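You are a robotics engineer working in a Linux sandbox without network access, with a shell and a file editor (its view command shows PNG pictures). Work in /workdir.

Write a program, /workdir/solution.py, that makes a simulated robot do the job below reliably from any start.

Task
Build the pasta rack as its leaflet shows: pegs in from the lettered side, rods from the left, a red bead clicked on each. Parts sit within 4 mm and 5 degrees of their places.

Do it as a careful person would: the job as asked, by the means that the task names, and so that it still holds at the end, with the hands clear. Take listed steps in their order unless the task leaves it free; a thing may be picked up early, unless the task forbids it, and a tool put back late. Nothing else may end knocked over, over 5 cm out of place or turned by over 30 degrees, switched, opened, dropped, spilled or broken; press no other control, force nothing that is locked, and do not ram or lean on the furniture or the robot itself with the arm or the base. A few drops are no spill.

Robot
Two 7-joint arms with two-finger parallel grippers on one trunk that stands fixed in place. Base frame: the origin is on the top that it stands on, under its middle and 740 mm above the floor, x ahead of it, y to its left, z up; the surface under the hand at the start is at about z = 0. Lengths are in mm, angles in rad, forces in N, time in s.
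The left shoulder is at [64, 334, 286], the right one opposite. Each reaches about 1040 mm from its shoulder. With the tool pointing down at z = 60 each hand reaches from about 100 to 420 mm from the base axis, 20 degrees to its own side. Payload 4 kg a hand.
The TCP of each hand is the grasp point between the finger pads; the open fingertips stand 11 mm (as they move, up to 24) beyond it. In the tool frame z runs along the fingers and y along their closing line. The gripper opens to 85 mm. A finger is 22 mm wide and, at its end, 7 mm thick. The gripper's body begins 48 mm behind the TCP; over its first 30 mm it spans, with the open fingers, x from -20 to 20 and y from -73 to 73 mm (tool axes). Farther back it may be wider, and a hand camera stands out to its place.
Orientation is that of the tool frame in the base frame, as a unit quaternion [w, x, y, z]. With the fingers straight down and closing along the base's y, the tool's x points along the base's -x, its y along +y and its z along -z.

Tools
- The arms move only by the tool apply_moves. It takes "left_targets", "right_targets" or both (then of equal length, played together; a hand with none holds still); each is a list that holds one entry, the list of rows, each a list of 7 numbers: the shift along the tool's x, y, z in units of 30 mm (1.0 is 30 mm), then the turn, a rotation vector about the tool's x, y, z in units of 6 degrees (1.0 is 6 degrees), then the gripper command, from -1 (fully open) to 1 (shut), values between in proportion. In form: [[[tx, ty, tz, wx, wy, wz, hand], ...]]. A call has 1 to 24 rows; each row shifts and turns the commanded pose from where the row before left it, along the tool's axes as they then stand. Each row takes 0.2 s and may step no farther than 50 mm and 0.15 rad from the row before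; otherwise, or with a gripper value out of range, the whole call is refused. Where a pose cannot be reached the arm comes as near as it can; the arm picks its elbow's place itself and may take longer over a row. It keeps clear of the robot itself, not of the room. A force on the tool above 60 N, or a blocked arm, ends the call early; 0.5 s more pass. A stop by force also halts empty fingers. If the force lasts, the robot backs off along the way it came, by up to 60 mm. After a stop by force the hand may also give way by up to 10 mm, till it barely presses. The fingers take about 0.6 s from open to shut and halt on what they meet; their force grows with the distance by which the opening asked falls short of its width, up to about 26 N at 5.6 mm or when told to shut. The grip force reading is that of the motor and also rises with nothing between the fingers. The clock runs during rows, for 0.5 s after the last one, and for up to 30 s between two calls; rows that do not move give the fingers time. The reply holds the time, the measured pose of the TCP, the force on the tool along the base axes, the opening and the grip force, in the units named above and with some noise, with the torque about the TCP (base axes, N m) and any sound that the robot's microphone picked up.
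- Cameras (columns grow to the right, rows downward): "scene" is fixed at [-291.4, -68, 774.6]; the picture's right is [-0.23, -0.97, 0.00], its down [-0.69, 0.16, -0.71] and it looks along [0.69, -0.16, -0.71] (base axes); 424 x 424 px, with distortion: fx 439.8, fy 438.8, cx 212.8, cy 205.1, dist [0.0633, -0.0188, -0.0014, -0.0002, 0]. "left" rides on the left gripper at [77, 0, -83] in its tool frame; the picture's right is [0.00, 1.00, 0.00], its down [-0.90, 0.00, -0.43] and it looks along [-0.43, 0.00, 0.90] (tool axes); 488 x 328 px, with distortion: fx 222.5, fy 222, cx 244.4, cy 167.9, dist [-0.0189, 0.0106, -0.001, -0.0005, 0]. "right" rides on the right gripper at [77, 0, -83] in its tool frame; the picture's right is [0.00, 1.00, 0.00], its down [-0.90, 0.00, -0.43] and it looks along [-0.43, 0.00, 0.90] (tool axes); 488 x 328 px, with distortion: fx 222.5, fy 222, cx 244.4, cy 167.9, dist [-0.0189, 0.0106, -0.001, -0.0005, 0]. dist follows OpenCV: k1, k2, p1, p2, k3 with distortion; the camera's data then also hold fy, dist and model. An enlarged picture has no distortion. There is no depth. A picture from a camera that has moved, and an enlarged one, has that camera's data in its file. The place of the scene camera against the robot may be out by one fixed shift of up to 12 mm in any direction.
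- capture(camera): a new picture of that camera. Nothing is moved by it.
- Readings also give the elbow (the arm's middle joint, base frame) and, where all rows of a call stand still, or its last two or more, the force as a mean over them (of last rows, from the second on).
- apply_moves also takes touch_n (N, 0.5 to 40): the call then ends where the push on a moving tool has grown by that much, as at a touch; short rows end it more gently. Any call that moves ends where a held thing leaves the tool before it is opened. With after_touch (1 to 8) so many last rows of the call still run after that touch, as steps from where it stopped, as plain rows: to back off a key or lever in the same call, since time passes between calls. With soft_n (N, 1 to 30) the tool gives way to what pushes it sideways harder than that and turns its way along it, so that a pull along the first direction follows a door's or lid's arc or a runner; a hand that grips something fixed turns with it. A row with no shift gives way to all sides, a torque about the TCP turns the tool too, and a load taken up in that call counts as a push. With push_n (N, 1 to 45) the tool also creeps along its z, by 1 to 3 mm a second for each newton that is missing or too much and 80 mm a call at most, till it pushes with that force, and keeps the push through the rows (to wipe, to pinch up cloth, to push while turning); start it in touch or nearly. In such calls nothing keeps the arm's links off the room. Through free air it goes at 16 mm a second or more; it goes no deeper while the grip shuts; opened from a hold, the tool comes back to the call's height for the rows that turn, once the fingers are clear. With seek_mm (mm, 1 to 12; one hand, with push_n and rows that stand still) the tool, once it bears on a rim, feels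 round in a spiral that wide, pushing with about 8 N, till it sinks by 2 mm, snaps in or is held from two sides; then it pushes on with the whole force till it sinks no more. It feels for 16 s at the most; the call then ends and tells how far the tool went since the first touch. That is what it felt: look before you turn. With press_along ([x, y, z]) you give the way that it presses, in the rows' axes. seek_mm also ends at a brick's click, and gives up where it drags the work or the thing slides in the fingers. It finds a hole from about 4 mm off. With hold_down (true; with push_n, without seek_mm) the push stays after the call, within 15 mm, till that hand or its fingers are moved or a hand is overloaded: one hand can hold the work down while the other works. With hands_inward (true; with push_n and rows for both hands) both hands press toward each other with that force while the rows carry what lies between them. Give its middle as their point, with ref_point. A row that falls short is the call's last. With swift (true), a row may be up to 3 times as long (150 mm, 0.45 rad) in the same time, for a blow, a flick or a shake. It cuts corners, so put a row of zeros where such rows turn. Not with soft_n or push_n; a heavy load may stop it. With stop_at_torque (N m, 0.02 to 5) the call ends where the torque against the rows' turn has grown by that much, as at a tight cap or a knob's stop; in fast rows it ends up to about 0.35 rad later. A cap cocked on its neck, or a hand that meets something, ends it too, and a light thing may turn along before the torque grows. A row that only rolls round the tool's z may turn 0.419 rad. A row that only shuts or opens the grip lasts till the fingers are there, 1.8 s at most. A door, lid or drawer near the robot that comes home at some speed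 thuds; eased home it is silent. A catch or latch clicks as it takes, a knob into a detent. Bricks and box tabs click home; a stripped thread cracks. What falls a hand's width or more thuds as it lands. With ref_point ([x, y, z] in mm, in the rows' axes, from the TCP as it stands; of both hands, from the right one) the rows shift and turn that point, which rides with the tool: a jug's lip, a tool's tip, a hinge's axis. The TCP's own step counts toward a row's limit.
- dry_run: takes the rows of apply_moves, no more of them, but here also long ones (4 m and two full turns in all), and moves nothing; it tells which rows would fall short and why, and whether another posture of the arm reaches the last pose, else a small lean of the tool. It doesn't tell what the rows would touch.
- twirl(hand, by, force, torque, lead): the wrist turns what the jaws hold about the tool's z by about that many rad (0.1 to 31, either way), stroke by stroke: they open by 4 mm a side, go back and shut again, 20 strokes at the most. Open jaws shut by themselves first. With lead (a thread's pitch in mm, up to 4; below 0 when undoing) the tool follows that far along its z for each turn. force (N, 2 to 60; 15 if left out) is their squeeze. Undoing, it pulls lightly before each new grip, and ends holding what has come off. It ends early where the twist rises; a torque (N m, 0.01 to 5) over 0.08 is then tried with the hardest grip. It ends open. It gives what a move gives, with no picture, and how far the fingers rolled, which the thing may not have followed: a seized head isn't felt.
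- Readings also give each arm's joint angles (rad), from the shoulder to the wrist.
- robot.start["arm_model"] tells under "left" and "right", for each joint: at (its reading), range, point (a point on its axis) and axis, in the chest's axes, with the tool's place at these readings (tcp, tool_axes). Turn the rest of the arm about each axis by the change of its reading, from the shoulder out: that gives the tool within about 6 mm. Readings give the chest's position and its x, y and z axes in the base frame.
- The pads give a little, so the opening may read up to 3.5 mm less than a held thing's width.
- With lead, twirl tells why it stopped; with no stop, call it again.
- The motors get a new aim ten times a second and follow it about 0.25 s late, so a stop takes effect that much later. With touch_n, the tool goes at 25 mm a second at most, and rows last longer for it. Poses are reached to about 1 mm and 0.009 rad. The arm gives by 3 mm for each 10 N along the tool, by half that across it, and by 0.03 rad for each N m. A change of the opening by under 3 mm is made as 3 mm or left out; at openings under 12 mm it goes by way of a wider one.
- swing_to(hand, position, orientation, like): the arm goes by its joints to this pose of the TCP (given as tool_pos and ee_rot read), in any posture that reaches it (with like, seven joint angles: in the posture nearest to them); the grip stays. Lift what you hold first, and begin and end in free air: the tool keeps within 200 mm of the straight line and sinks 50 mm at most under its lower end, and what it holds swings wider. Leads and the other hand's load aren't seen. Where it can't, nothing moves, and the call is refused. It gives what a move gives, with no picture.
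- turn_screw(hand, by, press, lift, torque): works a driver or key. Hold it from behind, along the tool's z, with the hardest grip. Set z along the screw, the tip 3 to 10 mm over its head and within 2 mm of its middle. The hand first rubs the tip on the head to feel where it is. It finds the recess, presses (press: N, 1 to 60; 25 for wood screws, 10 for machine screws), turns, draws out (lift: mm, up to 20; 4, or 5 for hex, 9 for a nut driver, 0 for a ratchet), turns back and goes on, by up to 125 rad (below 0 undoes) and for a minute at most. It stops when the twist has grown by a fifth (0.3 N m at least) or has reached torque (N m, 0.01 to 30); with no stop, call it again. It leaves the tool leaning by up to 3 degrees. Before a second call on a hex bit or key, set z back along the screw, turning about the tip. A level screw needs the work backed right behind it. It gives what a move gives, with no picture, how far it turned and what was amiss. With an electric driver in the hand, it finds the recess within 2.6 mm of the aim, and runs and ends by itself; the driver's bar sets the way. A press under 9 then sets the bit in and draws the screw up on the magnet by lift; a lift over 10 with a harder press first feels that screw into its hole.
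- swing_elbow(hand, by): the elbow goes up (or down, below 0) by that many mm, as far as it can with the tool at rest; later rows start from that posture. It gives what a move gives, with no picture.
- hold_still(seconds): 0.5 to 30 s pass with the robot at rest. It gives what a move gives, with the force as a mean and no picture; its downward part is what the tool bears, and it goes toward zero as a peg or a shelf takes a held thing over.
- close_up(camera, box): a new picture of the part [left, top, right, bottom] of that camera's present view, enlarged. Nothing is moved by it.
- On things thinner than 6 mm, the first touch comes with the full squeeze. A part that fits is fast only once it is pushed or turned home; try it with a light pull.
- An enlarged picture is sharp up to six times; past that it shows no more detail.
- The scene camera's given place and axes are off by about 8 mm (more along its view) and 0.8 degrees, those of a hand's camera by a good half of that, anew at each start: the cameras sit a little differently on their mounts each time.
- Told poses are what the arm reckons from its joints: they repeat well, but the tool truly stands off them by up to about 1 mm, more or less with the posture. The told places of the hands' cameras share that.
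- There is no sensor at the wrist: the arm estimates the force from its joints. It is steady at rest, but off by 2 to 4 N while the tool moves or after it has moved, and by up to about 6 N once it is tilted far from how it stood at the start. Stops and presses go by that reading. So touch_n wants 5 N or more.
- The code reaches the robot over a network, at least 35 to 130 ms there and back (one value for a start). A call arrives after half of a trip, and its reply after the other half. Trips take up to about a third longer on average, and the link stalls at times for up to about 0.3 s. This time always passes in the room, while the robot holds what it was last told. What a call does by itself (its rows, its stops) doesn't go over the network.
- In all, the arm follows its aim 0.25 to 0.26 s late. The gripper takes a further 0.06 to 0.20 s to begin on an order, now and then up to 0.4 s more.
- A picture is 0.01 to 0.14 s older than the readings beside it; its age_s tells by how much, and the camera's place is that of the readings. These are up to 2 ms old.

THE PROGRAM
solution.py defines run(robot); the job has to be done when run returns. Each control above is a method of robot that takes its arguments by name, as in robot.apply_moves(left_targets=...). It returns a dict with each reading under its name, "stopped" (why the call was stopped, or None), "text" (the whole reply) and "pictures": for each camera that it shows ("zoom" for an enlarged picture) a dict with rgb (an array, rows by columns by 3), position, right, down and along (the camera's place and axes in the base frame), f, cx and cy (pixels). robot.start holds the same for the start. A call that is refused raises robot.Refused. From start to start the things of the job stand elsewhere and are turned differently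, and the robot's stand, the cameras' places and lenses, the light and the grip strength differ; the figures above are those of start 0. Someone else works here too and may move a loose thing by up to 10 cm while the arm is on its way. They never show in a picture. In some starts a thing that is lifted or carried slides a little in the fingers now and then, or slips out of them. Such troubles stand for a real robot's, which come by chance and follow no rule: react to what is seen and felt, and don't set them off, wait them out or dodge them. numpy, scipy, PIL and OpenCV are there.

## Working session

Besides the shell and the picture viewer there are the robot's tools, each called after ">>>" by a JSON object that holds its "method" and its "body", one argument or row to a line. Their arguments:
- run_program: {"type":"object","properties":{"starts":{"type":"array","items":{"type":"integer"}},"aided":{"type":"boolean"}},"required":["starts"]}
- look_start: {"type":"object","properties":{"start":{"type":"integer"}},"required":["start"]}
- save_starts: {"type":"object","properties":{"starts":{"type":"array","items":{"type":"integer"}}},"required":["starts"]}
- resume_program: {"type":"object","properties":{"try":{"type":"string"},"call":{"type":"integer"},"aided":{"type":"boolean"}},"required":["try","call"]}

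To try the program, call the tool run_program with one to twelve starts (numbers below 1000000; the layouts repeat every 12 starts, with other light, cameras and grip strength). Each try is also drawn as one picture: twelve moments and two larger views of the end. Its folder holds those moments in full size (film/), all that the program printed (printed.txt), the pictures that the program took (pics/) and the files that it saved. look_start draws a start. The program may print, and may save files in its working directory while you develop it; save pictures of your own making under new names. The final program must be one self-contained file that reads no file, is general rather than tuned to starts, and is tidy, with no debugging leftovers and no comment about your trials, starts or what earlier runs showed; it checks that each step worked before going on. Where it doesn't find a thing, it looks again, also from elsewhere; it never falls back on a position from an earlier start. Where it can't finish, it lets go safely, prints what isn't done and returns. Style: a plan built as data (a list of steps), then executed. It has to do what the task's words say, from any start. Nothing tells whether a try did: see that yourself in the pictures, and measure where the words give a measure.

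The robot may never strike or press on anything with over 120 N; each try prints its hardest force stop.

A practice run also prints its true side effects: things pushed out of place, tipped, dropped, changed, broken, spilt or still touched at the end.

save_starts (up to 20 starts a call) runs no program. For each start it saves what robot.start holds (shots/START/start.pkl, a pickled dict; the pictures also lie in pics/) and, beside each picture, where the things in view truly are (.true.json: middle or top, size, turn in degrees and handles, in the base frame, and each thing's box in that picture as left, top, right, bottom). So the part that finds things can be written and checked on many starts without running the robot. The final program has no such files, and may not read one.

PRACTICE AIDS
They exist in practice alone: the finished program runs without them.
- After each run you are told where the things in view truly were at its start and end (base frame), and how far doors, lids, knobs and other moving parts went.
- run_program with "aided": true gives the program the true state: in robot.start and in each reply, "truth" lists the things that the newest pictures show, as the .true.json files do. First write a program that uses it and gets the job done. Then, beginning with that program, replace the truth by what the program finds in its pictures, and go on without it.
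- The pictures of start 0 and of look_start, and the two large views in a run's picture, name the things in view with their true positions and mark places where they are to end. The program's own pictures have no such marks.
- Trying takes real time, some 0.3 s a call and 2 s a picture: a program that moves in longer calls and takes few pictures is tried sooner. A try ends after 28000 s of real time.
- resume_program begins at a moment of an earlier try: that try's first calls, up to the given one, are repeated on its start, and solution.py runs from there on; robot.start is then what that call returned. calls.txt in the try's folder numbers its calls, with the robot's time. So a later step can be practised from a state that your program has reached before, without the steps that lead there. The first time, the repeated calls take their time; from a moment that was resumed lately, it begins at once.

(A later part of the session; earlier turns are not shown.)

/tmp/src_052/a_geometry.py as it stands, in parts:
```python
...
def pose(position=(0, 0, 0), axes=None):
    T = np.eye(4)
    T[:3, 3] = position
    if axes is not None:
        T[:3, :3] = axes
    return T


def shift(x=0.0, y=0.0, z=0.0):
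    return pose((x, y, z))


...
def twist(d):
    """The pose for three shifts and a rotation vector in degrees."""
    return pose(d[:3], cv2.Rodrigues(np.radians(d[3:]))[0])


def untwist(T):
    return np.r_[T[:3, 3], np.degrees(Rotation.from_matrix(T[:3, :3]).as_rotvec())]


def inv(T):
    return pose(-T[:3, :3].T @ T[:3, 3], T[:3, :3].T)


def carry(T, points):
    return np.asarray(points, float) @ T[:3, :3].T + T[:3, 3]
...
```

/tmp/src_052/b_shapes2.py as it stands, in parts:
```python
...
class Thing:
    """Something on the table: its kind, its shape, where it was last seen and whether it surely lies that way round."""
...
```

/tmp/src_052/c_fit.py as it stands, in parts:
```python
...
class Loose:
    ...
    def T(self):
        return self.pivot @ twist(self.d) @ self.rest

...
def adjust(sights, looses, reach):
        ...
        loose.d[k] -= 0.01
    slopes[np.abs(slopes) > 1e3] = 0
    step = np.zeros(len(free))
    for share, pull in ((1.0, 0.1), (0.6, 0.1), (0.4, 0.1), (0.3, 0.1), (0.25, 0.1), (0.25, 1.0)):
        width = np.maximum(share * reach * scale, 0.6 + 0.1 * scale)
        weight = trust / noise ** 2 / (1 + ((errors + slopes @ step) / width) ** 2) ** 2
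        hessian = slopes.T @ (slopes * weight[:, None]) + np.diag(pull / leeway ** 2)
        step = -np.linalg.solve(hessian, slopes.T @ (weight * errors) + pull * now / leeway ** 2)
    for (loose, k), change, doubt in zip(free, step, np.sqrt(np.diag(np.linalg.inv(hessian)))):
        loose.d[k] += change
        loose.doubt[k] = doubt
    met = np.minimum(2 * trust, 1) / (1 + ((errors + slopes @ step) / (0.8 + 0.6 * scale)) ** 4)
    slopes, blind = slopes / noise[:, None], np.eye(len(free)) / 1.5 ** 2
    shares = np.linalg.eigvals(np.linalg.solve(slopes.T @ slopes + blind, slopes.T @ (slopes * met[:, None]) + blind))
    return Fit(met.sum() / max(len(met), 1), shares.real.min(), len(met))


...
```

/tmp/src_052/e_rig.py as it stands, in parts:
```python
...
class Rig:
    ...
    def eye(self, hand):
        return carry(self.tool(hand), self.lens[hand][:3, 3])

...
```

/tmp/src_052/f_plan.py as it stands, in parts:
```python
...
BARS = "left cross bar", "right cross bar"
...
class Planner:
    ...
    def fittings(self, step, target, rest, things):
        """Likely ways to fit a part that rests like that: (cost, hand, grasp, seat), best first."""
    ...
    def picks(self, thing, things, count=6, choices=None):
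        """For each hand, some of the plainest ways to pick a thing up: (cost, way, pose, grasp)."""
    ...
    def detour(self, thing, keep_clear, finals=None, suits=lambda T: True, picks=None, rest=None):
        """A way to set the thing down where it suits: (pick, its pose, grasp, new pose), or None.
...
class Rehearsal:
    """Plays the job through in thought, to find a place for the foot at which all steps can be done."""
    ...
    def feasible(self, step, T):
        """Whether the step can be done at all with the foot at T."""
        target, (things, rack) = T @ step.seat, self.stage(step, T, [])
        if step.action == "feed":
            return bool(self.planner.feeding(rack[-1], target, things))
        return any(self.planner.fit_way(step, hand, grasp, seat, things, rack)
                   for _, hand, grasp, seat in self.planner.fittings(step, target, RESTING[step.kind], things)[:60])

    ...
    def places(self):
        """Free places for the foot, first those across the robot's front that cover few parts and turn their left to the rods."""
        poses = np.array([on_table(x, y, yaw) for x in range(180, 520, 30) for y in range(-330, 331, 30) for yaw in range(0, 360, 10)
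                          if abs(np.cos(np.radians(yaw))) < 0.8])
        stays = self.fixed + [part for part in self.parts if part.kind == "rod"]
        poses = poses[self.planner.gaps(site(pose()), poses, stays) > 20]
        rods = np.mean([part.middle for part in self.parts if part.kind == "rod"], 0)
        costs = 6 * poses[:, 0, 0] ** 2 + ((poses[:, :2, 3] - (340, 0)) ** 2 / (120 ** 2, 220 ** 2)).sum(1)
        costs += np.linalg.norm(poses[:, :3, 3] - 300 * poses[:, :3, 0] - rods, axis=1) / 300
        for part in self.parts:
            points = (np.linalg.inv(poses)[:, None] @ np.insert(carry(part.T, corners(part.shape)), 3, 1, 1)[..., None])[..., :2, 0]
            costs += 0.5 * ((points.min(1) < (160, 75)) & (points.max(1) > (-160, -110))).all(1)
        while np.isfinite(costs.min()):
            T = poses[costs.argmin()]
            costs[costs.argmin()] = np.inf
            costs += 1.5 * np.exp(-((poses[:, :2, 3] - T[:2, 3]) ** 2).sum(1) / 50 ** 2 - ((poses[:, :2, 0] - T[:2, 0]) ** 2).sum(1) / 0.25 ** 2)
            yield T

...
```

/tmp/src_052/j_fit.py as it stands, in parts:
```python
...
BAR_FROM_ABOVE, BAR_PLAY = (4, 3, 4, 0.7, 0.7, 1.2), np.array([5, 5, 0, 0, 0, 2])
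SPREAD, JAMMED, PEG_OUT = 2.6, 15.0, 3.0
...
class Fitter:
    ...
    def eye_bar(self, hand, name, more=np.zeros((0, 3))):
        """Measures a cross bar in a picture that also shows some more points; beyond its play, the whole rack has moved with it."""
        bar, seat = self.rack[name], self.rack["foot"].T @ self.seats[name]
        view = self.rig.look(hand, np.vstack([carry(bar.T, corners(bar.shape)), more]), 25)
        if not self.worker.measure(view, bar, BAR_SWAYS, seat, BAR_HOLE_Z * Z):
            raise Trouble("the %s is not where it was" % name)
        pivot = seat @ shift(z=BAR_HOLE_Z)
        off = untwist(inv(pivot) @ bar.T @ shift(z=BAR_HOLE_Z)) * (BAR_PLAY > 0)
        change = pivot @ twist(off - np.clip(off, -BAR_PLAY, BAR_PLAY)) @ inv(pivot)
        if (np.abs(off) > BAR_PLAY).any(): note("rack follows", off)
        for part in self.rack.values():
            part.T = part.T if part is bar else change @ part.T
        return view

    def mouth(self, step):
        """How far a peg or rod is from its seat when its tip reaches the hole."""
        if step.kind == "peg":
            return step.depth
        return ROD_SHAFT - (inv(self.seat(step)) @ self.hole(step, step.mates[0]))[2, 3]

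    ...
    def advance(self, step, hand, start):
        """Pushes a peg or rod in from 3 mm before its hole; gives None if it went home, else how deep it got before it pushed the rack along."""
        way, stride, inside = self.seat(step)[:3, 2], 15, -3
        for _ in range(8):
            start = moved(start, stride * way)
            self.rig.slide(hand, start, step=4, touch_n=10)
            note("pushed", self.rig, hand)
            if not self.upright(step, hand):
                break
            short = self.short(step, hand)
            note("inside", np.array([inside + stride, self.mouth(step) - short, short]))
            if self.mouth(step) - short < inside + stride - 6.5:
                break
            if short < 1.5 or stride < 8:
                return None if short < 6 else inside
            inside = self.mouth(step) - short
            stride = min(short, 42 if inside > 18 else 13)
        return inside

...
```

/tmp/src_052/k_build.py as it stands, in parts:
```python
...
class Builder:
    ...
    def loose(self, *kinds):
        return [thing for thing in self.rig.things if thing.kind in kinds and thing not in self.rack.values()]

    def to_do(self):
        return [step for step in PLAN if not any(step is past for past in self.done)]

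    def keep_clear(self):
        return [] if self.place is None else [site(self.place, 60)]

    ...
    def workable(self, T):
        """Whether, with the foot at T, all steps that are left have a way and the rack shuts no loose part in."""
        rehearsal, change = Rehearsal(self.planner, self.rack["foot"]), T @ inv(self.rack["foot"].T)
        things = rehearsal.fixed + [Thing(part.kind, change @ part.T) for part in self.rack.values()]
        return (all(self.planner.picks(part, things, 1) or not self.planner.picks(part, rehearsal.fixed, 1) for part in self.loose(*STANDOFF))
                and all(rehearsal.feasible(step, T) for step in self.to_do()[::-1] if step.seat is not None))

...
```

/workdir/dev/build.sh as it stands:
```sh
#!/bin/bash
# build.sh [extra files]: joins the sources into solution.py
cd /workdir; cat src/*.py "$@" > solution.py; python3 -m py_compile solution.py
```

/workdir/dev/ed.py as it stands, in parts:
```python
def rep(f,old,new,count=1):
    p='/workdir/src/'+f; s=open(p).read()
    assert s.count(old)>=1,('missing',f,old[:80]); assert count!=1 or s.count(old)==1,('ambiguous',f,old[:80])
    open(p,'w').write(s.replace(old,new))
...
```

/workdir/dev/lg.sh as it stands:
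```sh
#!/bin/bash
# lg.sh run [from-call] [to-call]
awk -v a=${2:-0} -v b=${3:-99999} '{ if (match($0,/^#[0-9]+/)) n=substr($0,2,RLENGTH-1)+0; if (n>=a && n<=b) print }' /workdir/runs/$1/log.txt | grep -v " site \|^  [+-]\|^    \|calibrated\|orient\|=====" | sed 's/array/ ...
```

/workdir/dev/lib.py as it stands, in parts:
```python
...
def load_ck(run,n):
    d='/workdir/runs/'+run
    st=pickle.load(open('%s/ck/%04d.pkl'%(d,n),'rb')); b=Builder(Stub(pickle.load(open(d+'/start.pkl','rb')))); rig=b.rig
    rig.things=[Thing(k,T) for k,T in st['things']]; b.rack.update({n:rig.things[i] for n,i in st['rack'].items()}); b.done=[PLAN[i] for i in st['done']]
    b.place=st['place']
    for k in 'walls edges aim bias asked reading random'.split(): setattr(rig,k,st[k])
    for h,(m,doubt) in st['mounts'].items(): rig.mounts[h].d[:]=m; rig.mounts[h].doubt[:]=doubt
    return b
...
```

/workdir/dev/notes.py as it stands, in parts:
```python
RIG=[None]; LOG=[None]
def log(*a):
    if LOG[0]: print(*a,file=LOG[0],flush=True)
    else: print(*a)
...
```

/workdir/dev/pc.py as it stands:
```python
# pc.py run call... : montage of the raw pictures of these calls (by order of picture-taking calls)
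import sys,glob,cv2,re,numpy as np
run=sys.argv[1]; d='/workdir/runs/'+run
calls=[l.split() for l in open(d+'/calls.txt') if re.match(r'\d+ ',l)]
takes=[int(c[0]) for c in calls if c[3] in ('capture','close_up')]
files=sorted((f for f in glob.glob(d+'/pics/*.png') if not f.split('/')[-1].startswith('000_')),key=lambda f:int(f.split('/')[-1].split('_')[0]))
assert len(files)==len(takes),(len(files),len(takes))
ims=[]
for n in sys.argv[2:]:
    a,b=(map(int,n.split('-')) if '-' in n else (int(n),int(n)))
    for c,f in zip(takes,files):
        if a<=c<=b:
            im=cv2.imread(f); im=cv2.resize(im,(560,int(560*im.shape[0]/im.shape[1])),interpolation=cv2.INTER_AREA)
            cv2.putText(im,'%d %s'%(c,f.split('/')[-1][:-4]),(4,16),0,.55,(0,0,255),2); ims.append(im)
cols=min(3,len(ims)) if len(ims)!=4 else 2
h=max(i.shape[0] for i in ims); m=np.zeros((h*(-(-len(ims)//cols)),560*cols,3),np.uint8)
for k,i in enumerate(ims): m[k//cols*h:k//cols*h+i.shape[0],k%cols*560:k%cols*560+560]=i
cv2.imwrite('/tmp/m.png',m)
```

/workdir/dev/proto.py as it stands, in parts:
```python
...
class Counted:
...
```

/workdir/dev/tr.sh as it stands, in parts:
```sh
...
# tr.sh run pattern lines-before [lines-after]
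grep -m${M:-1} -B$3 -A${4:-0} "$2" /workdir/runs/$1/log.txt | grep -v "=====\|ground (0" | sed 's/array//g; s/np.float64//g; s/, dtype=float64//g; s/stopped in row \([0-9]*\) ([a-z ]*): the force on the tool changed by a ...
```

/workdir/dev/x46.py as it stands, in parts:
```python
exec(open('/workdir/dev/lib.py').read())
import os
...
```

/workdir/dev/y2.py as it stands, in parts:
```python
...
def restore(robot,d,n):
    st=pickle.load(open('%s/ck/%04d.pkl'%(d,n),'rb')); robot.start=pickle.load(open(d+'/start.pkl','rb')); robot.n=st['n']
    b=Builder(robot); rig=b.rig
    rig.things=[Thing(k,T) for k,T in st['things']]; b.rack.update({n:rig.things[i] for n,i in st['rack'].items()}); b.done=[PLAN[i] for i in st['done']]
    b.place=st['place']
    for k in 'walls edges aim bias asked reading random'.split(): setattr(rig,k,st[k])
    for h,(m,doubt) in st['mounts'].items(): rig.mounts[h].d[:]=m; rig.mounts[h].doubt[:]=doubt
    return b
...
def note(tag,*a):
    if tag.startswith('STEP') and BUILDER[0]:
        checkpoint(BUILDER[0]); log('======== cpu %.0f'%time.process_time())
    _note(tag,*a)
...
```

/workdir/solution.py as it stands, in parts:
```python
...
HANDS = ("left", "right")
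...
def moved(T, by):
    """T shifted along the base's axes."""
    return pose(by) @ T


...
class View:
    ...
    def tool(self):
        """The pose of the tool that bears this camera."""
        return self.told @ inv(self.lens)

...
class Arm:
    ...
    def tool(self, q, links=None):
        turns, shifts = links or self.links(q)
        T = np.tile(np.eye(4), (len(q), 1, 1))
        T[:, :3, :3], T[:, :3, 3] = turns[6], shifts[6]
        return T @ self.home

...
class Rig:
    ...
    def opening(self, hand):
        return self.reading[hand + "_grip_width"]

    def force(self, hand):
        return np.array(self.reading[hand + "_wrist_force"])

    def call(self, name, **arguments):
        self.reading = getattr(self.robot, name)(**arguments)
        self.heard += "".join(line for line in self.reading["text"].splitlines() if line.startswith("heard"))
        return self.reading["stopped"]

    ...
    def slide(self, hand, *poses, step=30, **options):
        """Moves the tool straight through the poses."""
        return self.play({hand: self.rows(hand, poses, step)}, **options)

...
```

```bash
cd /workdir; python - <<'E'
import sys; sys.path.insert(0,'/workdir/dev')
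from ed import *
rep('a_geometry.py','''def inv(T):
    return pose(-T[:3, :3].T @ T[:3, 3], T[:3, :3].T)


''','')
rep('j_fit.py','''        change = pivot @ twist(off - np.clip(off, -BAR_PLAY, BAR_PLAY)) @ inv(pivot)
        if (np.abs(off) > BAR_PLAY).any(): note("rack follows", off)
        for part in self.rack.values():
            part.T = part.T if part is bar else change @ part.T
''','''        if (np.abs(off) > BAR_PLAY).any():
            note("rack follows", off)
            change = pivot @ twist(off - np.clip(off, -BAR_PLAY, BAR_PLAY)) @ inv(pivot)
            for part in self.rack.values():
                part.T = part.T if part is bar else change @ part.T
''')
E
sed -n 1,18p src/a_geometry.py; for r in runs/052_start1*; do echo -n "${r##*start} "; awk '/STEP rod 3 feed/{exit} /drawn|rack follows|tapped|rise|room/{print}' $r/log.txt | sed 's/array//g; s/np.float64//g; s/np.True_/T/; s/\(\.[0-9]\)[0-9]*/\1/g; s/[()]//g; s/  */ /g' | cut -c1-70 | tr '\n' '|'; echo; done
```

```text
"""Builds the pasta rack: posts, pegs, cross bars, rods and beads, in the leaflet's order.

Lengths are in mm and poses are 4 x 4 matrices. In the foot's frame x runs from left to right
as seen from the lettered side, y away from that side and z up.
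"""
import functools
import itertools
from collections import Counter, namedtuple

import cv2
import numpy as np
from scipy.spatial.transform import Rotation

HANDS = ("left", "right")
X, Y, Z = np.eye(3)
NO_BALLS = np.zeros((0, 4))


108 #552 room [34, 52, 73]|#723 drawn T, 1.4, 0.6|#826 drawn T, 0.3, 0.2|
109 #349 tapped t=645.3 pos [264.5 219.5 45.6] F [-1.7 -2.5 0.1] open 0.0 |#514 drawn T, 1.7, 0.1|#578 drawn T, 0.8, 0.1|
110 #204 room [134, 165, 197]|#462 drawn T, 1.1, 0.6|#525 drawn T, 1.3, 0.6|
111 #190 room [188, 218, 250]|#493 drawn T, 1.7, 0.4|#557 drawn T, 1.5, 0.4|
112 #321 rise 'left', True, -48|#323 room [76, 100, 104]|#395 rise 'left', True, -23|#397 room [35, 57, 80]|#500 drawn T, 0.7, 0.4|#568 drawn T, 0.5, 0.2|
113 #576 drawn T, 0.9, 0.4|#666 drawn T, 1.1, 0.1|
114 #518 drawn T, 1.4, 0.4|#573 drawn T, 0.7, 0.2|
115 #519 drawn T, 1.3, 0.3|#584 drawn T, 0.7, 0.1|
116 #415 drawn T, 1.3, 0.2|#478 drawn T, 3.6, 0.1|
117 #436 drawn T, 0.7, 0.5|#492 room [99, 124, 150]|#555 drawn T, 0.9, 0.2|#593 rack follows [ 2.9 7.4 -0. 0. 0. 0.2 ]|#612 room [63, 88, 115]|#763 room [3285312, 3285337, 3285362]|#776 room [2119264913385, 2119264913410, 2119264913434]|#776 room [2119264913385, 2119264913410, 2119264913434]|#776 room [2119264913385, 2119264913410, 2119264913434]|#776 room [2119264913385, 2119264913410, 2119264913434]|
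118 #476 drawn T, 0.8, 0.6|#534 drawn T, 1.0, 0.2|
119 #196 room [157, 182, 207]|#557 drawn T, 0.5, 0.2|#648 drawn T, 3.3, 1.0|
```

```bash
cd /workdir; n=$(grep "STEP rod 2 thread" runs/052_start117/log.txt | head -1 | sed 's/^#\([0-9]*\).*/\1/'); W=150 dev/lg.sh 052_start117 $n $((n+60)) | sed -n 5,60p; python - <<'E'
import pickle,glob,numpy as np
for f in sorted(glob.glob('/workdir/runs/052_start117/ck/*.pkl'))[8:16]:
    st=pickle.load(open(f,'rb'))
    if 'foot' in st['rack']:
        T=st['things'][st['rack']['foot']][1]; print(f[-8:-4],len(st['done']),'%.1e'%np.abs(T[:3,:3]@T[:3,:3].T-np.eye(3)).max(),end='; ')
E
```

```text
#451 STEP rod 2 thread 748.2
#451 fetch rod 2 ('left', 55, ([ 13., 5., 114.]), ([208., 532., 18.]))
#455 measure rod sup 0.91 0.85 n 116 [-0.59 1.09 0. 0. 0. -0.12] 
#456 ground (0, '')
#459 grip t=759.7 pos [212.2 544.3 33.9] F [0.4 1.7 0.5] open 9.4 32.0 
#461 lifted t=762.2 pos [211.9 543.9 104. ] F [ 0.9 2.4 -1.3] open 9.4 31.9 
#462 held rod sup 0.98 0.92 n 76 [-0.61 0.43 0.04 0.07 -0.2 -0.09] 
#464 measure foot sup 0.72 0.63 n 413 [ 0.31 -0.15 0. 0. -0. -0.3 ] 
#466 measure bar sup 0.99 0.96 n 323 [-0.33 -1.15 -0.45 0.01 -0.41 1.66] 
#467 held rod sup 0.99 0.99 n 142 [ 0.83 0.43 0.02 0.05 0.31 -0.07] 
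#472 pushed t=772.8 pos [341.9 452.2 275.5] F [ 0.8 1.6 -3.1] open 9.4 31.5 
#473 measure bar sup 0.98 0.93 n 312 [-0.36 -1.25 -0.33 0.07 -0.32 1.46] 
#473 inside [ 12. 12.36 109.64]
#474 pushed t=774.4 pos [342. 440. 275.9] F [ 0.5 1.5 -3. ] open 9.4 31.4 
#475 measure bar sup 0.98 0.95 n 312 [-0.01 -1.39 -0.37 0.09 -0.32 1.46] 
#475 inside [25.36 24.26 97.74]
#476 pushed t=777.4 pos [341.8 398.5 275.6] F [ 0.2 2. -2.6] open 9.4 31.7 
#477 measure bar sup 0.97 0.92 n 304 [-0.15 -1.06 -0.58 0.02 -0.35 1.31] 
#477 inside [66.26 66.41 55.59]
#478 pushed t=780.4 pos [341.5 355.7 275.6] F [ 0.3 1.7 -2.5] open 9.4 31.9 
#479 measure bar sup 0.98 0.90 n 299 [-3.17 -1.95 -0.29 0.61 -0.98 -0.08] 
#479 inside [108.41 113.22 8.78]
#480 pushed t=781.8 pos [341.7 347.4 275.7] F [-0.4 1.5 -2.3] open 9.4 32.2 
#481 measure bar sup 0.96 0.87 n 296 [ 3.06 -1.98 0.06 1.46 0.28 0.13] 
#481 inside [122. 114.84 7.16]
#484 measure bar sup 0.99 0.95 n 320 [ 0.21 -1.66 -0.59 0.1 -0.4 -0.68] 
#484 TROUBLE rod 2 does not go into the left cross bar
#487 ground (0, '')
#489 put 2.8 t=800.0 pos [453.8 724.4 24.7] F [0.2 0.1 3.8] open 9.4 31.7 
#492 measure rod sup 0.93 0.89 n 116 [-2.48 0.32 -0. 0. 0. 0.1 ] 
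#492 room [99, 124, 150]
#495 measure foot sup 0.85 0.63 n 420 [-1.37 -0.83 0. -0. 0. 0.12] 
#498 measure rod sup 0.80 0.53 n 152 [-2.48 0.56 -1.8 0.26 -0.02 0. ] 
#498 seated rod 1 (True, ([-2.48, 0.56, -1.8 , 0.26, -0.02, 0. ]), ([-3.33, 0.41, -3.65, 0.05, 0.1 , 0. ]))
#498 creep rod sup 0.91 0.86 n 158 [ 0. 0.43 0.37 0.29 -0.06 0. ] 
#498 creep (np.False_, (-9.6))
#504 measure peg sup 0.98 0.93 n 47 [-0.3 -1.03 1.23 0.2 -0.05 0. ] 
#504 seated right peg (True, ([-0.3 , -1.03, 1.23, 0.2 , -0.05, 0. ]), ([-0.3 , -1.03, 1.23, 0.2 , -0.05, 0. ]))
#508 measure peg sup 1.00 1.00 n 42 [-1.57 0.78 0.59 0.07 0.09 -0. ] 
#508 seated left peg (True, ([-1.57, 0.78, 0.59, 0.07, 0.09, -0. ]), ([-1.57, 0.78, 0.59, 0.07, 0.09, -0. ]))
#508 STEP rod 2 thread 826.7
#508 fetch rod 2 ('left', 47, ([ 15., -0., 115.]), ([296., 504., 18.]))
0387 8 2.2e-16; 0426 9 1.6e-13; 0451 10 3.9e-11; 0508 10 8.6e-08; 0545 11 6.3e-05; 0569 12 1.5e-02; 
```

```bash
cd /workdir; python - <<'E'
import sys; sys.path.insert(0,'/workdir/dev')
from ed import *
rep('a_geometry.py','import numpy as np\n','import numpy as np\nfrom numpy.linalg import inv\n')
rep('j_fit.py','if self.mouth(step) - short < inside + stride - 6.5:','if self.mouth(step) - short < inside + stride - (9 if inside > JAMMED else 6.5):')
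rep('f_plan.py','np.linalg.inv(poses)','inv(poses)')
rep('c_fit.py','np.linalg.inv(hessian)','inv(hessian)')
E
W=150 dev/lg.sh 052_start109 335 353 | tail -14; cat > /tmp/xi.py <<'E'
exec(open('/workdir/dev/lib.py').read())
b=load_ck('050_start100',702); f=b.fitter; foot=b.rack['foot']
for k in range(300):
    seat=foot.T@f.seats[BARS[0]]; pivot=seat@shift(z=31); change=pivot@twist(np.array([.1,-.1,0,0,0,.1]))@inv(pivot)
    for p in b.rack.values(): p.T=change@p.T
print('%.1e'%np.abs(foot.T[:3,:3]@foot.T[:3,:3].T-np.eye(3)).max(), foot.T[3])
E
python /tmp/xi.py; dev/b.sh
```

```text
#348 measure foot sup 0.78 0.65 n 324 [-2.28 -1.93 0. 0. 0. 0.15] 
#349 tapped t=645.3 pos [264.5 219.5 45.6] F [-1.7 -2.5 0.1] open 0.0 22.0 
#351 measure foot sup 0.85 0.71 n 323 [-0.37 0.15 0. 0. 0. 0.22] 
#352 measure peg sup 0.99 0.97 n 69 [-0.3 -0.79 -0.82 -0.3 0.02 0. ] 
#352 seated left peg (True, ([-0.3 , -0.79, -0.82, -0.3 , 0.02, 0. ]), ([-0.3 , -0.79, -0.82, -0.3 , 0.02, 0. ]))
#352 STEP right peg pin 646.5
#352 fetch right peg ('left', 0, ([ 14., 12., -14.]), ([ 238., -266., 8.]))
2.1e-14 [0. 0. 0. 1.]
```

>>> {"method": "run_program", "body": {
  "starts": [120,121,122,123]
}}

```text
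start 120: the program ran to its end; ended at 1426 s after 808 calls; force stops 0; side effects: none; picture: runs/053_start120/film.png
truly, at the start (base frame, mm): rack foot middle [344.0, -319.0, 27.0], turned -145.0 degrees; rack post middle [796.0, -339.0, 9.0], turned 130.0 degrees; cross bar middle [607.0, -434.0, 22.0], turned 23.0 degrees; locking peg middle [681.0, -564.0, 8.0], turned -40.0 degrees; rack post middle [765.0, -438.0, 9.0], turned 148.0 degrees; cross bar middle [889.0, -306.0, 22.0], turned -126.0 degrees; locking peg middle [767.0, -606.0, 8.0], turned -24.0 degrees; drying rod middle [123.0, -183.0, 19.0], turned 53.0 degrees; drying rod middle [151.0, -146.0, 19.0], turned 53.0 degrees; drying rod middle [179.0, -110.0, 19.0], turned 53.0 degrees; drying rod middle [207.0, -73.0, 19.0], turned 53.0 degrees; drying rod middle [234.0, -37.0, 19.0], turned 53.0 degrees; end bead middle [445.0, -444.0, 11.0], turned 88.0 degrees; end bead middle [500.0, -481.0, 11.0], turned -86.0 degrees; end bead middle [540.0, -509.0, 11.0], turned -122.0 degrees; end bead middle [390.0, -616.0, 11.0], turned 0.0 degrees
truly, at the end (base frame, mm): rack foot middle [339.0, -284.0, 27.0], turned 57.0 degrees; rack post middle [400.0, -187.0, 135.0], turned -123.0 degrees; cross bar middle [277.0, -381.0, 254.0], turned 56.0 degrees; locking peg middle [288.0, -388.0, 39.0], turned 59.0 degrees; rack post middle [277.0, -381.0, 135.0], turned -123.0 degrees; cross bar middle [889.0, -306.0, 22.0], turned -126.0 degrees; locking peg middle [411.0, -194.0, 39.0], turned 56.0 degrees; drying rod middle [123.0, -183.0, 19.0], turned 53.0 degrees; drying rod middle [151.0, -146.0, 19.0], turned 53.0 degrees; drying rod middle [179.0, -110.0, 19.0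], turned 53.0 degrees; drying rod middle [207.0, -73.0, 19.0], turned 53.0 degrees; drying rod middle [234.0, -37.0, 19.0], turned 53.0 degrees; end bead middle [285.0, 45.0, 11.0], turned 88.0 degrees; end bead middle [500.0, -481.0, 11.0], turned -86.0 degrees; end bead middle [540.0, -509.0, 11.0], turned -122.0 degrees; end bead middle [390.0, -616.0, 11.0], turned 0.0 degrees
right post: the post has shifted in the fingers
right cross bar: no bar can be brought to its seat
right cross bar: no bar can be brought to its seat
right cross bar: no bar can be brought to its seat
right cross bar: no bar can be brought to its seat
Not done: right cross bar, rod 1, rod 2, rod 3, rod 4, rod 5, bead 1, bead 2, bead 3, bead 4, bead 5, last look
t=1426 calls 796 cpu 351

start 121: the program ran to its end; ended at 1538 s after 1006 calls; force stops 0; side effects: none; picture: runs/053_start121/film.png
truly, at the start (base frame, mm): rack foot middle [321.0, 212.0, 27.0], turned 2.0 degrees; rack post middle [595.0, -193.0, 9.0], turned 117.0 degrees; cross bar middle [394.0, -129.0, 22.0], turned -3.0 degrees; locking peg middle [237.0, -266.0, 8.0], turned -107.0 degrees; rack post middle [465.0, -157.0, 9.0], turned 84.0 degrees; cross bar middle [191.0, -44.0, 22.0], turned 96.0 degrees; locking peg middle [380.0, -276.0, 8.0], turned -114.0 degrees; drying rod middle [199.0, 485.0, 19.0], turned -9.0 degrees; drying rod middle [245.0, 478.0, 19.0], turned -9.0 degrees; drying rod middle [290.0, 471.0, 19.0], turned -9.0 degrees; drying rod middle [335.0, 463.0, 19.0], turned -9.0 degrees; drying rod middle [381.0, 456.0, 19.0], turned -9.0 degrees; end bead middle [154.0, 76.0, 11.0], turned -164.0 degrees; end bead middle [134.0, -102.0, 11.0], turned 157.0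 degrees; end bead middle [267.0, -115.0, 11.0], turned -62.0 degrees; end bead middle [141.0, -166.0, 11.0], turned -160.0 degrees
truly, at the end (base frame, mm): rack foot middle [360.0, 120.0, 27.0], turned -80.0 degrees; rack post middle [381.0, 7.0, 135.0], turned 100.0 degrees; cross bar middle [381.0, 8.0, 254.0], turned 100.0 degrees; locking peg middle [368.0, 5.0, 39.0], turned -80.0 degrees; rack post middle [340.0, 233.0, 135.0], turned 100.0 degrees; cross bar middle [340.0, 233.0, 254.0], turned -81.0 degrees; locking peg middle [327.0, 231.0, 39.0], turned -79.0 degrees; drying rod middle [403.0, 130.0, 262.0], turned 10.0 degrees; drying rod middle [360.0, 123.0, 262.0], turned -170.0 degrees; drying rod middle [446.0, 139.0, 262.0], turned 10.0 degrees; drying rod middle [273.0, 109.0, 262.0], turned -170.0 degrees; drying rod middle [315.0, 117.0, 262.0], turned -170.0 degrees; end bead middle [299.0, -31.0, 262.0], turned 10.0 degrees; end bead middle [385.0, -18.0, 262.0], turned -170.0 degrees; end bead middle [341.0, -24.0, 262.0], turned 10.0 degrees; end bead middle [429.0, -11.0, 262.0], turned -170.0 degrees
foot: the bar is not where it was
The rack is built.
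t=1538 calls 1006 cpu 276

start 122: the program ran to its end; ended at 1620 s after 1132 calls; force stops 0; side effects: none; picture: runs/053_start122/film.png
truly, at the start (base frame, mm): rack foot middle [175.0, 62.0, 27.0], turned 102.0 degrees; rack post middle [523.0, -203.0, 9.0], turned 106.0 degrees; cross bar middle [388.0, -260.0, 22.0], turned -3.0 degrees; rack post middle [445.0, -300.0, 9.0], turned 90.0 degrees; cross bar middle [310.0, -248.0, 22.0], turned -170.0 degrees; locking peg middle [284.0, -442.0, 8.0], turned -89.0 degrees; drying rod middle [186.0, 454.0, 19.0], turned -21.0 degrees; drying rod middle [229.0, 437.0, 19.0], turned -21.0 degrees; drying rod middle [272.0, 420.0, 19.0], turned -21.0 degrees; drying rod middle [315.0, 404.0, 19.0], turned -21.0 degrees; drying rod middle [358.0, 387.0, 19.0], turned -21.0 degrees; end bead middle [228.0, -138.0, 11.0], turned -109.0 degrees; end bead middle [132.0, -155.0, 11.0], turned -39.0 degrees; end bead middle [212.0, -266.0, 11.0], turned 127.0 degrees; end bead middle [219.0, -350.0, 11.0], turned 59.0 degrees; leaflet middle [584.0, 164.0, 133.0], turned -90.0 degrees
truly, at the end (base frame, mm): rack foot middle [407.0, 19.0, 27.0], turned -98.0 degrees; rack post middle [423.0, 133.0, 135.0], turned 82.0 degrees; cross bar middle [423.0, 132.0, 254.0], turned -99.0 degrees; locking peg middle [379.0, -93.0, 39.0], turned -98.0 degrees; rack post middle [391.0, -95.0, 135.0], turned 82.0 degrees; cross bar middle [391.0, -95.0, 254.0], turned -98.0 degrees; locking peg middle [410.0, 134.0, 39.0], turned -97.0 degrees; drying rod middle [494.0, 8.0, 262.0], turned 172.0 degrees; drying rod middle [407.0, 22.0, 262.0], turned -8.0 degrees; drying rod middle [450.0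, 16.0, 262.0], turned -8.0 degrees; drying rod middle [364.0, 28.0, 262.0], turned 172.0 degrees; drying rod middle [320.0, 35.0, 262.0], turned 172.0 degrees; end bead middle [300.0, -106.0, 262.0], turned 172.0 degrees; end bead middle [431.0, -125.0, 262.0], turned -8.0 degrees; end bead middle [344.0, -113.0, 262.0], turned 172.0 degrees; end bead middle [475.0, -134.0, 262.0], turned 172.0 degrees
bead 5: bead 5 has shifted in the fingers
bead 5: the right arm was stopped on its way: stopped (right hand): the held thing left the tool; the commanded pose is now the measured one
The rack is built.
t=1620 calls 1130 cpu 249

start 123: the program ran to its end; ended at 4248 s after 2239 calls; force stops 0; side effects: none; picture: runs/053_start123/film.png
truly, at the start (base frame, mm): rack foot middle [286.0, 206.0, 27.0], turned 19.0 degrees; rack post middle [543.0, -147.0, 9.0], turned 108.0 degrees; cross bar middle [385.0, -182.0, 22.0], turned 4.0 degrees; locking peg middle [308.0, -264.0, 8.0], turned -77.0 degrees; rack post middle [450.0, -240.0, 9.0], turned 88.0 degrees; cross bar middle [323.0, -126.0, 22.0], turned 0.0 degrees; locking peg middle [270.0, -336.0, 8.0], turned -123.0 degrees; drying rod middle [229.0, 479.0, 19.0], turned 2.0 degrees; drying rod middle [275.0, 481.0, 19.0], turned 2.0 degrees; drying rod middle [321.0, 483.0, 19.0], turned 2.0 degrees; drying rod middle [367.0, 485.0, 19.0], turned 2.0 degrees; drying rod middle [413.0, 487.0, 19.0], turned 2.0 degrees; end bead middle [222.0, -37.0, 11.0], turned -134.0 degrees; end bead middle [197.0, -118.0, 11.0], turned -104.0 degrees; end bead middle [276.0, -104.0, 11.0], turned -155.0 degrees; end bead middle [107.0, -162.0, 11.0], turned 143.0 degrees
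truly, at the end (base frame, mm): rack foot middle [173.0, 236.0, 27.0], turned -168.0 degrees; rack post middle [284.0, 258.0, 135.0], turned 12.0 degrees; cross bar middle [167.0, 241.0, 248.0], turned 10.0 degrees; locking peg middle [339.0, 361.0, 7.0], turned -162.0 degrees; rack post middle [60.0, 212.0, 135.0], turned 12.0 degrees; cross bar middle [282.0, 258.0, 254.0], turned -169.0 degrees; locking peg middle [54.0, 237.0, 38.0], turned -166.0 degrees; drying rod middle [244.0, 207.0, 260.0], turned 86.0 degrees; drying rod middle [320.0, 310.0, 261.0], turned -88.0 degrees; drying rod middle [188.0, 154.0, 254.0], turned -76.0 degrees; drying rod middle [267.0, 345.0, 262.0], turned -79.0 degrees; drying rod middle [171.0, 240.0, 259.0], turned 93.0 degrees; end bead middle [398.0, 89.0, 11.0], turned 63.0 degrees; end bead middle [125.0, 322.0, 261.0], turned 90.0 degrees; end bead middle [30.0, 217.0, 254.0], turned 99.0 degrees; end bead middle [47.0, 131.0, 242.0], turned 101.0 degrees
last look: the left cross bar is not where it was
last look: not in its seat: bead 2, bead 1, rod 2, rod 1, right peg
rod 1: not in its seat: bead 4, rod 4
rod 1: not in its seat: right peg
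rod 1: not in its seat: right peg
rod 1: not in its seat: right peg
rod 1: not in its seat: right peg
rod 1: not in its seat: right peg
rod 1: no way to feed rod 1 home
rod 1: no way to feed rod 1 home
rod 1: no way to feed rod 1 home
rod 1: not in its seat: right peg
rod 1: no way to feed rod 1 home
rod 1: not in its seat: right peg
clearing the hands: no place to rest the left arm
clearing the hands: no place to rest the left arm
clearing the hands: no place to rest the left arm
clearing the hands: no place to rest the left arm
clearing the hands: no place to rest the left arm
clearing the hands: no place to rest the left arm
clearing the hands: no place to rest the left arm
Not done: rod 1, rod 2, rod 4, bead 1, bead 2, bead 4, last look
t=4248 calls 2211 cpu 1425
```

```bash
cd /workdir; n=$(grep "STEP last look" runs/053_start123/log.txt | head -1 | sed 's/^#\([0-9]*\).*/\1/'); W=170 dev/lg.sh 053_start123 $n $((n+75)) | grep -v "measure bead\|measure peg\|seated bead\|hidden" | head -50; for s in 121 122; do grep -h "narrowing\|spread\|rack follows\|tapped" runs/053_start$s/log.txt | sed 's/np.float64//g' | cut -c1-130; done
```

```text
#890 STEP last look true_up 1286.4
#891 measure foot sup 0.89 0.87 n 154 [ 0.28 0.28 0. -0. -0. 0.02] 
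#900 seated right peg (True, ([-0.99, -1.14, 2.39, -0.45, 0.39, 0. ]), ([-0.99, -1.14, 2.39, -0.45, 0.39, 0. ]))
#904 seated left peg (True, ([-1.27, -1.48, 1.87, -0.6 , 0.51, 0. ]), ([-1.27, -1.48, 1.87, -0.6 , 0.51, 0. ]))
#910 measure bar sup 0.91 0.78 n 267 [ 0.56 3.26 -0.7 -0.04 0.61 -0.51] 
#910 measure bar sup 0.91 0.73 n 275 [-1.84 3.26 -0.16 0.04 -0.35 -0.42] 
#910 narrowing ((2.3), (2.5))
#915 measure bar sup 0.97 0.90 n 159 [ 1.17 2.82 -0.32 0.08 1.91 -0.55] 
#918 measure bar sup 0.94 0.91 n 157 [ 1.71 2.94 -0. 0.02 0.51 -0.54] WIDE
#920 measure bar sup 0.54 0.48 n 135 [11.2 -3.14 -0. -0.02 -0. -0.37] WIDE
#920 TROUBLE the left cross bar is not where it was
#922 measure foot sup 0.27 0.19 n 96 [-7.06 8.41 0. 0. -0. 4.05] WIDE
#922 rise ('left', True, 20)
#923 room [50, 50, 50]
#927 measure foot sup 0.09 0.05 n 350 [ 1.1 0.9 0. 0. -0. -0.05] 
#932 measure foot sup 0.08 0.01 n 292 [-0.62 -0.75 0. 0. -0. 0.42] 
#934 astray left [ 0.1 -0.01 -0.22 1.66 -0.12 1.41 2.06] -> [ 0.36 -0.01 0.04 1.66 -0.12 1.41 2.06] [363.1 188.4 374.4] [363.46 188.46 374.05]
#936 measure foot sup 0.09 0.03 n 356 [ 0.19 0.25 0. 0. -0. 0.63] 
#950 dead end ('left', ([ 0.14, 0.27, -0.01, 1.3 , -0.19, 1.52, 1.43]), ([ 1.65, -0.69, 0.7 , 1.94, -0.15, 1.62, 0.74]))
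#950 peer no clear route for the left arm t=1374.9 pos [486.9 204.6 386. ] F [0.4 0.5 0.9] open 0.0 27.0 
#954 peer no clear route for the left arm t=1388.6 pos [486.9 204.6 385.9] F [0.3 0.7 1. ] open 0.0 27.5 
#962 peer no clear route for the left arm t=1402.0 pos [486.9 204.7 385.9] F [0.4 0.6 1. ] open 0.0 27.7 
#788 rack follows [ 1.51  0.62  0.   -0.    0.   -2.62]
#971 narrowing ((2.1), (0.1))
#982 spread lacks 0.7 t=1510.3 pos [274.5 188.7 281.1] F [ 0.7 -1.9  1.4] open 0.0 31.9 | None | []
#1004 narrowing ((-0.6), (1.7))
#1000 rack follows [11.29  0.06  0.   -0.    0.   -5.67]
#1128 narrowing ((-0.6), (2.0))
```

```bash
cd /workdir; grep -n "STEP\|TROUBLE\|move \|fetch\|gone\|^  [+-] \(bar\|leaflet\|foot\)" runs/053_start120/log.txt | sed 's/array//g; s/np.float64//g; s/  */ /g' | cut -c1-150 | head -50; grep "site" runs/053_start120/log.txt | grep -v "None" | sed 's/array//g; s/np.float64//g; s/  */ /g' | cut -c1-130
```

```text
2:#0 STEP look at the table survey 0.0
29: + leaflet mid [599.1 -35.7 132.5] yaw -46.2 mark 1.41 score 0.50 sup 0.57 0.45
30: + foot mid [ 345. -317.6 27. ] yaw 35.3 mark 1.48 score 0.93 sup 0.62 0.47
35: + leaflet mid [597. -35.4 132.5] yaw -46.4 mark 1.58 score 0.50 sup 0.81 0.55
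44: + bar mid [ 607. -432.6 21.5] yaw 23.0 mark 1.55 score 0.64 sup 0.93 0.90
45: + bar mid [ 888.6 -304.3 21.5] yaw 54.0 mark 1.40 score 0.58 sup 0.86 0.79
65:#159 STEP foot stand 326.4
85:#159 move ('bead', 'right', 0, ([ 444., -442., 10.]), ([285., 45., 10.]))
94:#180 move ('foot', 'right', 15, ([ 344., -318., 27.]), ([ 360., -300., 27.]))
107:#223 STEP left post sink 457.9
108:#223 move ('post', 'right', 15, ([ 765., -437., 9.]), ([ 555., -675., 9.]))
117:#244 fetch left post ('right', 15, ([18., 0., 80.]), ([ 555., -674., 9.]))
129:#266 STEP right post sink 527.0
130:#266 move ('post', 'right', 15, ([ 795., -338., 9.]), ([240., 180., 9.]))
139:#291 TROUBLE the post has shifted in the fingers
148:#307 STEP right post sink 604.4
151:#311 move ('post', 'right', 0, ([ 735., -405., 9.]), ([240., 180., 9.]))
160:#337 fetch right post ('right', 47, ([17., 0., 84.]), ([240., 181., 9.]))
174:#373 STEP left peg pin 713.2
175:#373 fetch left peg ('right', 27, ([ 19., 7., -21.]), ([ 681., -563., 8.]))
207:#430 STEP right peg pin 787.5
209:#430 move ('peg', 'right', 0, ([ 767., -605., 8.]), ([ 600., -630., 8.]))
218:#455 fetch right peg ('right', 27, ([ 20., 0., -21.]), ([ 600., -628., 8.]))
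254:#505 STEP left cross bar sink 888.6
255:#505 fetch left cross bar ('right', 15, ([ 0., 9., 41.]), ([ 607., -433., 22.]))
268:#528 STEP right cross bar sink 915.2
269:#528 TROUBLE no bar can be brought to its seat
276: + bar mid [ 888.2 -304.3 21.5] yaw 53.9 mark 1.60 score 0.80 sup 0.81 0.77
286:#631 STEP right cross bar sink 1118.6
287:#631 TROUBLE no bar can be brought to its seat
291: + bar mid [ 888.8 -303.5 21.5] yaw 54.1 mark 1.65 score 0.76 sup 0.91 0.87
301:#755 STEP right cross bar sink 1350.8
302:#755 TROUBLE no bar can be brought to its seat
304: + bar mid [ 888.1 -304.4 21.5] yaw 54.0 mark 1.33 score 0.55 sup 0.81 0.75
314:#794 STEP right cross bar sink 1416.2
315:#794 TROUBLE no bar can be brought to its seat
#159 site (5, ([ 390., -240., 60.]), '', (-8, -8, -1.5), (155.18758095409768), 1)
#159 site (8, ([ 390., -300., 80.]), '', (-8, -8, -1.5), (152.72969867429256), 2)
#159 site (14, ([ 420., -300., 90.]), '', (-8, -8, -1.5), (153.13239362511374), 1)
#159 site (15, ([ 360., -300., 60.]), '', (-8, -8, -1.5), (152.59935787464786), 1)
#159 site (18, ([ 450., -330., -70.]), 'bead 1', (-8, -8, -1.5), (163.30893646664623), 2)
```

```bash
cd /workdir; grep -E "^9(1[3-9]|2[0-3]) " runs/053_start123/calls.txt; grep -E "^#9(1[3-9]|2[0-3]) " runs/053_start123/log.txt | cut -c1-220; python dev/pc.py 053_start123 915 918 920 922 >/dev/null; cat dev/proto.py | head -30
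```

```text
913 1316.5 s swing_to
914 1317.8 s hold_still
915 1317.8 s close_up
916 1318.7 s apply_moves
917 1321.6 s apply_moves
918 1321.7 s capture
919 1323.9 s apply_moves
920 1324.2 s close_up
921 1327.9 s apply_moves
922 1328.0 s close_up
923 1330.3 s apply_moves
#915 measure bar sup 0.97 0.90 n 159 [ 1.17  2.82 -0.32  0.08  1.91 -0.55] 
#918 measure bar sup 0.94 0.91 n 157 [ 1.71  2.94 -0.    0.02  0.51 -0.54] WIDE
#920 measure bar sup 0.54 0.48 n 135 [11.2  -3.14 -0.   -0.02 -0.   -0.37] WIDE
#920 TROUBLE the left cross bar is not where it was
#922 measure foot sup 0.27 0.19 n 96 [-7.06  8.41  0.    0.   -0.    4.05] WIDE
#922 rise ('left', True, 20)
#923 room [50, 50, 50]

import pickle,time
np.set_printoptions(precision=2, suppress=True, linewidth=170)
def lying(kind,x,y,yaw):
    # truth convention: z axis of the part lies along (sin yaw, -cos yaw)
    d=np.array([np.sin(np.radians(yaw)),-np.cos(np.radians(yaw)),0])
    mid,z={'post':(115,9),'peg':((PEG_SHANK-PEG_HEAD)/2,8),'rod':((ROD_SHAFT-ROD_HEAD)/2,18.5)}[kind]
    return Thing(kind,facing(np.array([x,y,z])-d*mid,d,Z))
def start10(rig):
    t=[Thing('foot',on_table(283.5,57.5,-93.8)),lying('post',521,-237,92+90*0),lying('post',460,-289,92),Thing('bar',on_table(393,-183,2)),Thing('bar',on_table(334,-255,-6)),
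       lying('peg',249,-380,85),lying('peg',324,-465,108)]+[lying('rod',x,392.4,0) for x in (257,303,349,395,441)]+[Thing('bead',on_table(x,y,0)) for x,y in [(257,-128),(88,-181),(146,-208),(142,-350),(133,-302)]]
    for p in t[1:3]:
        m=p.middle; p.T=moved(turn(Z,-90)@moved(p.T,-m),m)
    t.append(Thing('leaflet',on_table(615,80,0),Shape().bulk((0,0,133),(200,470,266))))
    t.append(Thing('rest',on_table(349,401,0),Shape().bulk((0,80,7),(220,14,14)).bulk((0,-80,7),(220,14,14)).bulk((0,0,4),(20,160,8))))
    rig.things=t; rig.walls=[(X,740),(-Y,720)]; rig.edges=[(-X,55),(Y,750)]
    rig.mounts['left'].pivot=twist(np.array([1.64,0.88,15.63,0.17,-0.35,-0.16]))
    rig.mounts['right'].pivot=twist(np.array([3.98,-0.74,-2.97,-0.36,0.15,-0.23]))
    return t
def watch(rig,hand,target,along,dist,downs=None):
    ways=[]
    sp=rig.space(hand,load=rig.load[hand],partner=rig.body(other(hand)))
    for d in downs or [X,-X,Y,-Y]:
        if np.linalg.norm(np.cross(unit(d),unit(along)))<.3: continue
        w=rig.way(hand,[rig.viewpoint(hand,np.array(target,float),along,dist,np.array(d,float))],sp)
        if w: ways.append(w)
    if not ways: print('no view',target,along); return False
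    rig.travel(min(ways,key=lambda w:w.cost)); rig.call('hold_still',seconds=.5); return True
def vdump(v):
    d=dict(v.__dict__); d['mount']=v.mount.T; d.pop('slack'); d['blurred']={}; return d
```

View /tmp/m.png

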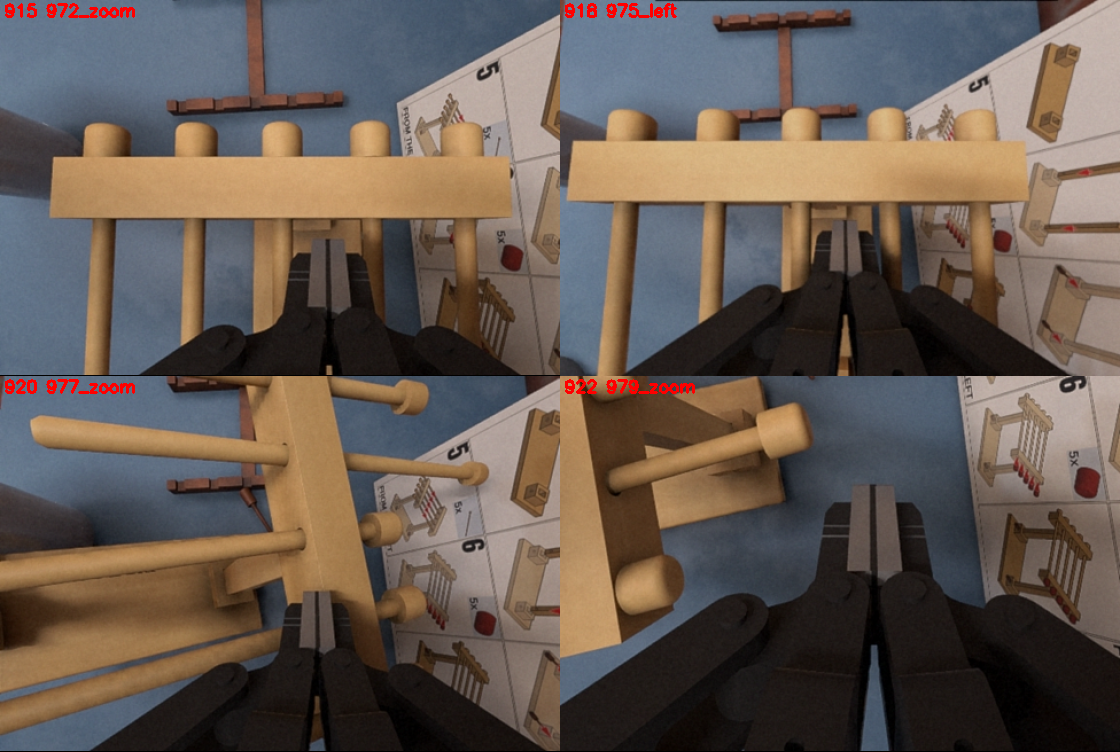

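```bash
cd /workdir; for s in 98 105; do echo "== $s"; head -8 runs/050_start$s/printed.txt | cut -c1-120; done; cat > /tmp/x120.py <<'E'
exec(open('/workdir/dev/lib.py').read())
b=load_ck('053_start120',528); rig=b.rig; pl=b.planner; step=b.to_do()[0]; print(step.name, untwist(b.rack['foot'].T), untwist(b.place))
bar=b.loose('bar')[0]; t=time.time()
P=pl.picks(bar,rig.things); print('picks',[(p[1].hand,p[3].tilt,p[3].G[:3,3].round(),round(p[0],1)) for p in P],time.time()-t)
fixed=[t for t in rig.things if t.kind in('leaflet','rest')]
P2=pl.picks(bar,fixed); print('free',[(p[1].hand,p[3].tilt,round(p[0],1)) for p in P2])
print('workable',b.workable(b.rack['foot'].T), 'feasible',Rehearsal(pl,b.rack['foot']).feasible(step,b.rack['foot'].T))
print('detour',bool(pl.detour(bar,b.keep_clear()+[Thing('bar',bar.T)])), 'dead',rig.dead_ends)
print('fittings',len(pl.fittings(step,b.fitter.seat(step),bar.T,rig.things)))
E
python /tmp/x120.py
```

```text
== 98
last look: not in its seat: bead 3, right peg
right peg: no peg is to be found
right peg: no peg is to be found
right peg: no peg is to be found
right peg: no peg is to be found
right peg: no peg is to be found
right peg: no peg is to be found
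right peg: no peg is to be found
== 105
last look: the right cross bar does not show in its seat
last look: not in its seat: bead 1, rod 1
rod 1: not in its seat: bead 5, bead 2, rod 2
rod 1: the right cross bar is not where it was
rod 1: not in its seat: bead 3, rod 5, rod 3, rod 2
rod 1: not in its seat: rod 1
rod 1: not in its seat: bead 4, rod 5
rod 1: not in its seat: rod 4, right cross bar
right cross bar [ 340.59 -284.03   -0.06   -0.04   -0.02   55.78] [ 344.16 -288.35   -0.06   -0.04   -0.02   56.16]
picks [] 0.3694427013397217
free [('right', 27, np.float64(3.3)), ('right', 27, np.float64(3.5)), ('right', 27, np.float64(3.5)), ('right', 27, np.float64(4.2)), ('right', 27, np.float64(4.7)), ('right', 27, np.float64(4.9))]
workable False feasible True
detour False dead []
fittings 114
```

```bash
cd /workdir; cat > dev/y4.py <<'E'

def truth_line(rig, tag):
    r = rig.robot.capture(camera='scene'); tr = r.get('truth')
    pickle.dump(tr, open('truth_%04d.pkl' % rig.robot.n, 'wb'))
    log('#%d TRUTH %s' % (rig.robot.n, tag))
def run(robot):
    first=robot.start
    robot=Counted(robot); LOG[0]=open('log.txt','w')
    b=restore(robot,'/workdir/runs/053_start123',890); RIG[0]=rig=b.rig; f=b.fitter; robot.n=918
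    try:
        rig.call('hold_still', seconds=0.5)
        for h in HANDS: rig.aim[h]=rig.tool(h); rig.asked[h]=0 if rig.opening(h)<3 else rig.opening(h)
        hand='left'; out=-b.rack[BARS[0]].T[:3,0]
        log(rig.tool(hand), out)
        truth_line(rig,'start')
        EXPERIMENT(b,rig,f,hand,out)
    except Exception:
        log(traceback.format_exc()); print(traceback.format_exc()[-900:])
def told(rig,hand):
    log('  pos',rig.tool(hand)[:3,3].round(1),'F',rig.force(hand),rig.reading['stopped'],[l for l in rig.reading['text'].splitlines() if l.startswith('heard')])
E
cat > /tmp/exp1.py <<'E'
def EXPERIMENT(b,rig,f,hand,out):
    rig.call('hold_still', seconds=3); truth_line(rig,'waited')
    for k,d in enumerate((5,2,1,1,1,1,1,1)):
        rig.slide(hand,moved(rig.aim[hand],d*out),step=2,touch_n=8); told(rig,hand); truth_line(rig,'push %d'%k)
E
dev/build.sh dev/proto.py dev/notes.py dev/y2.py dev/y4.py /tmp/exp1.py; python -c "import ast;ast.parse(open('solution.py').read())"
```

```text
(no output)
```

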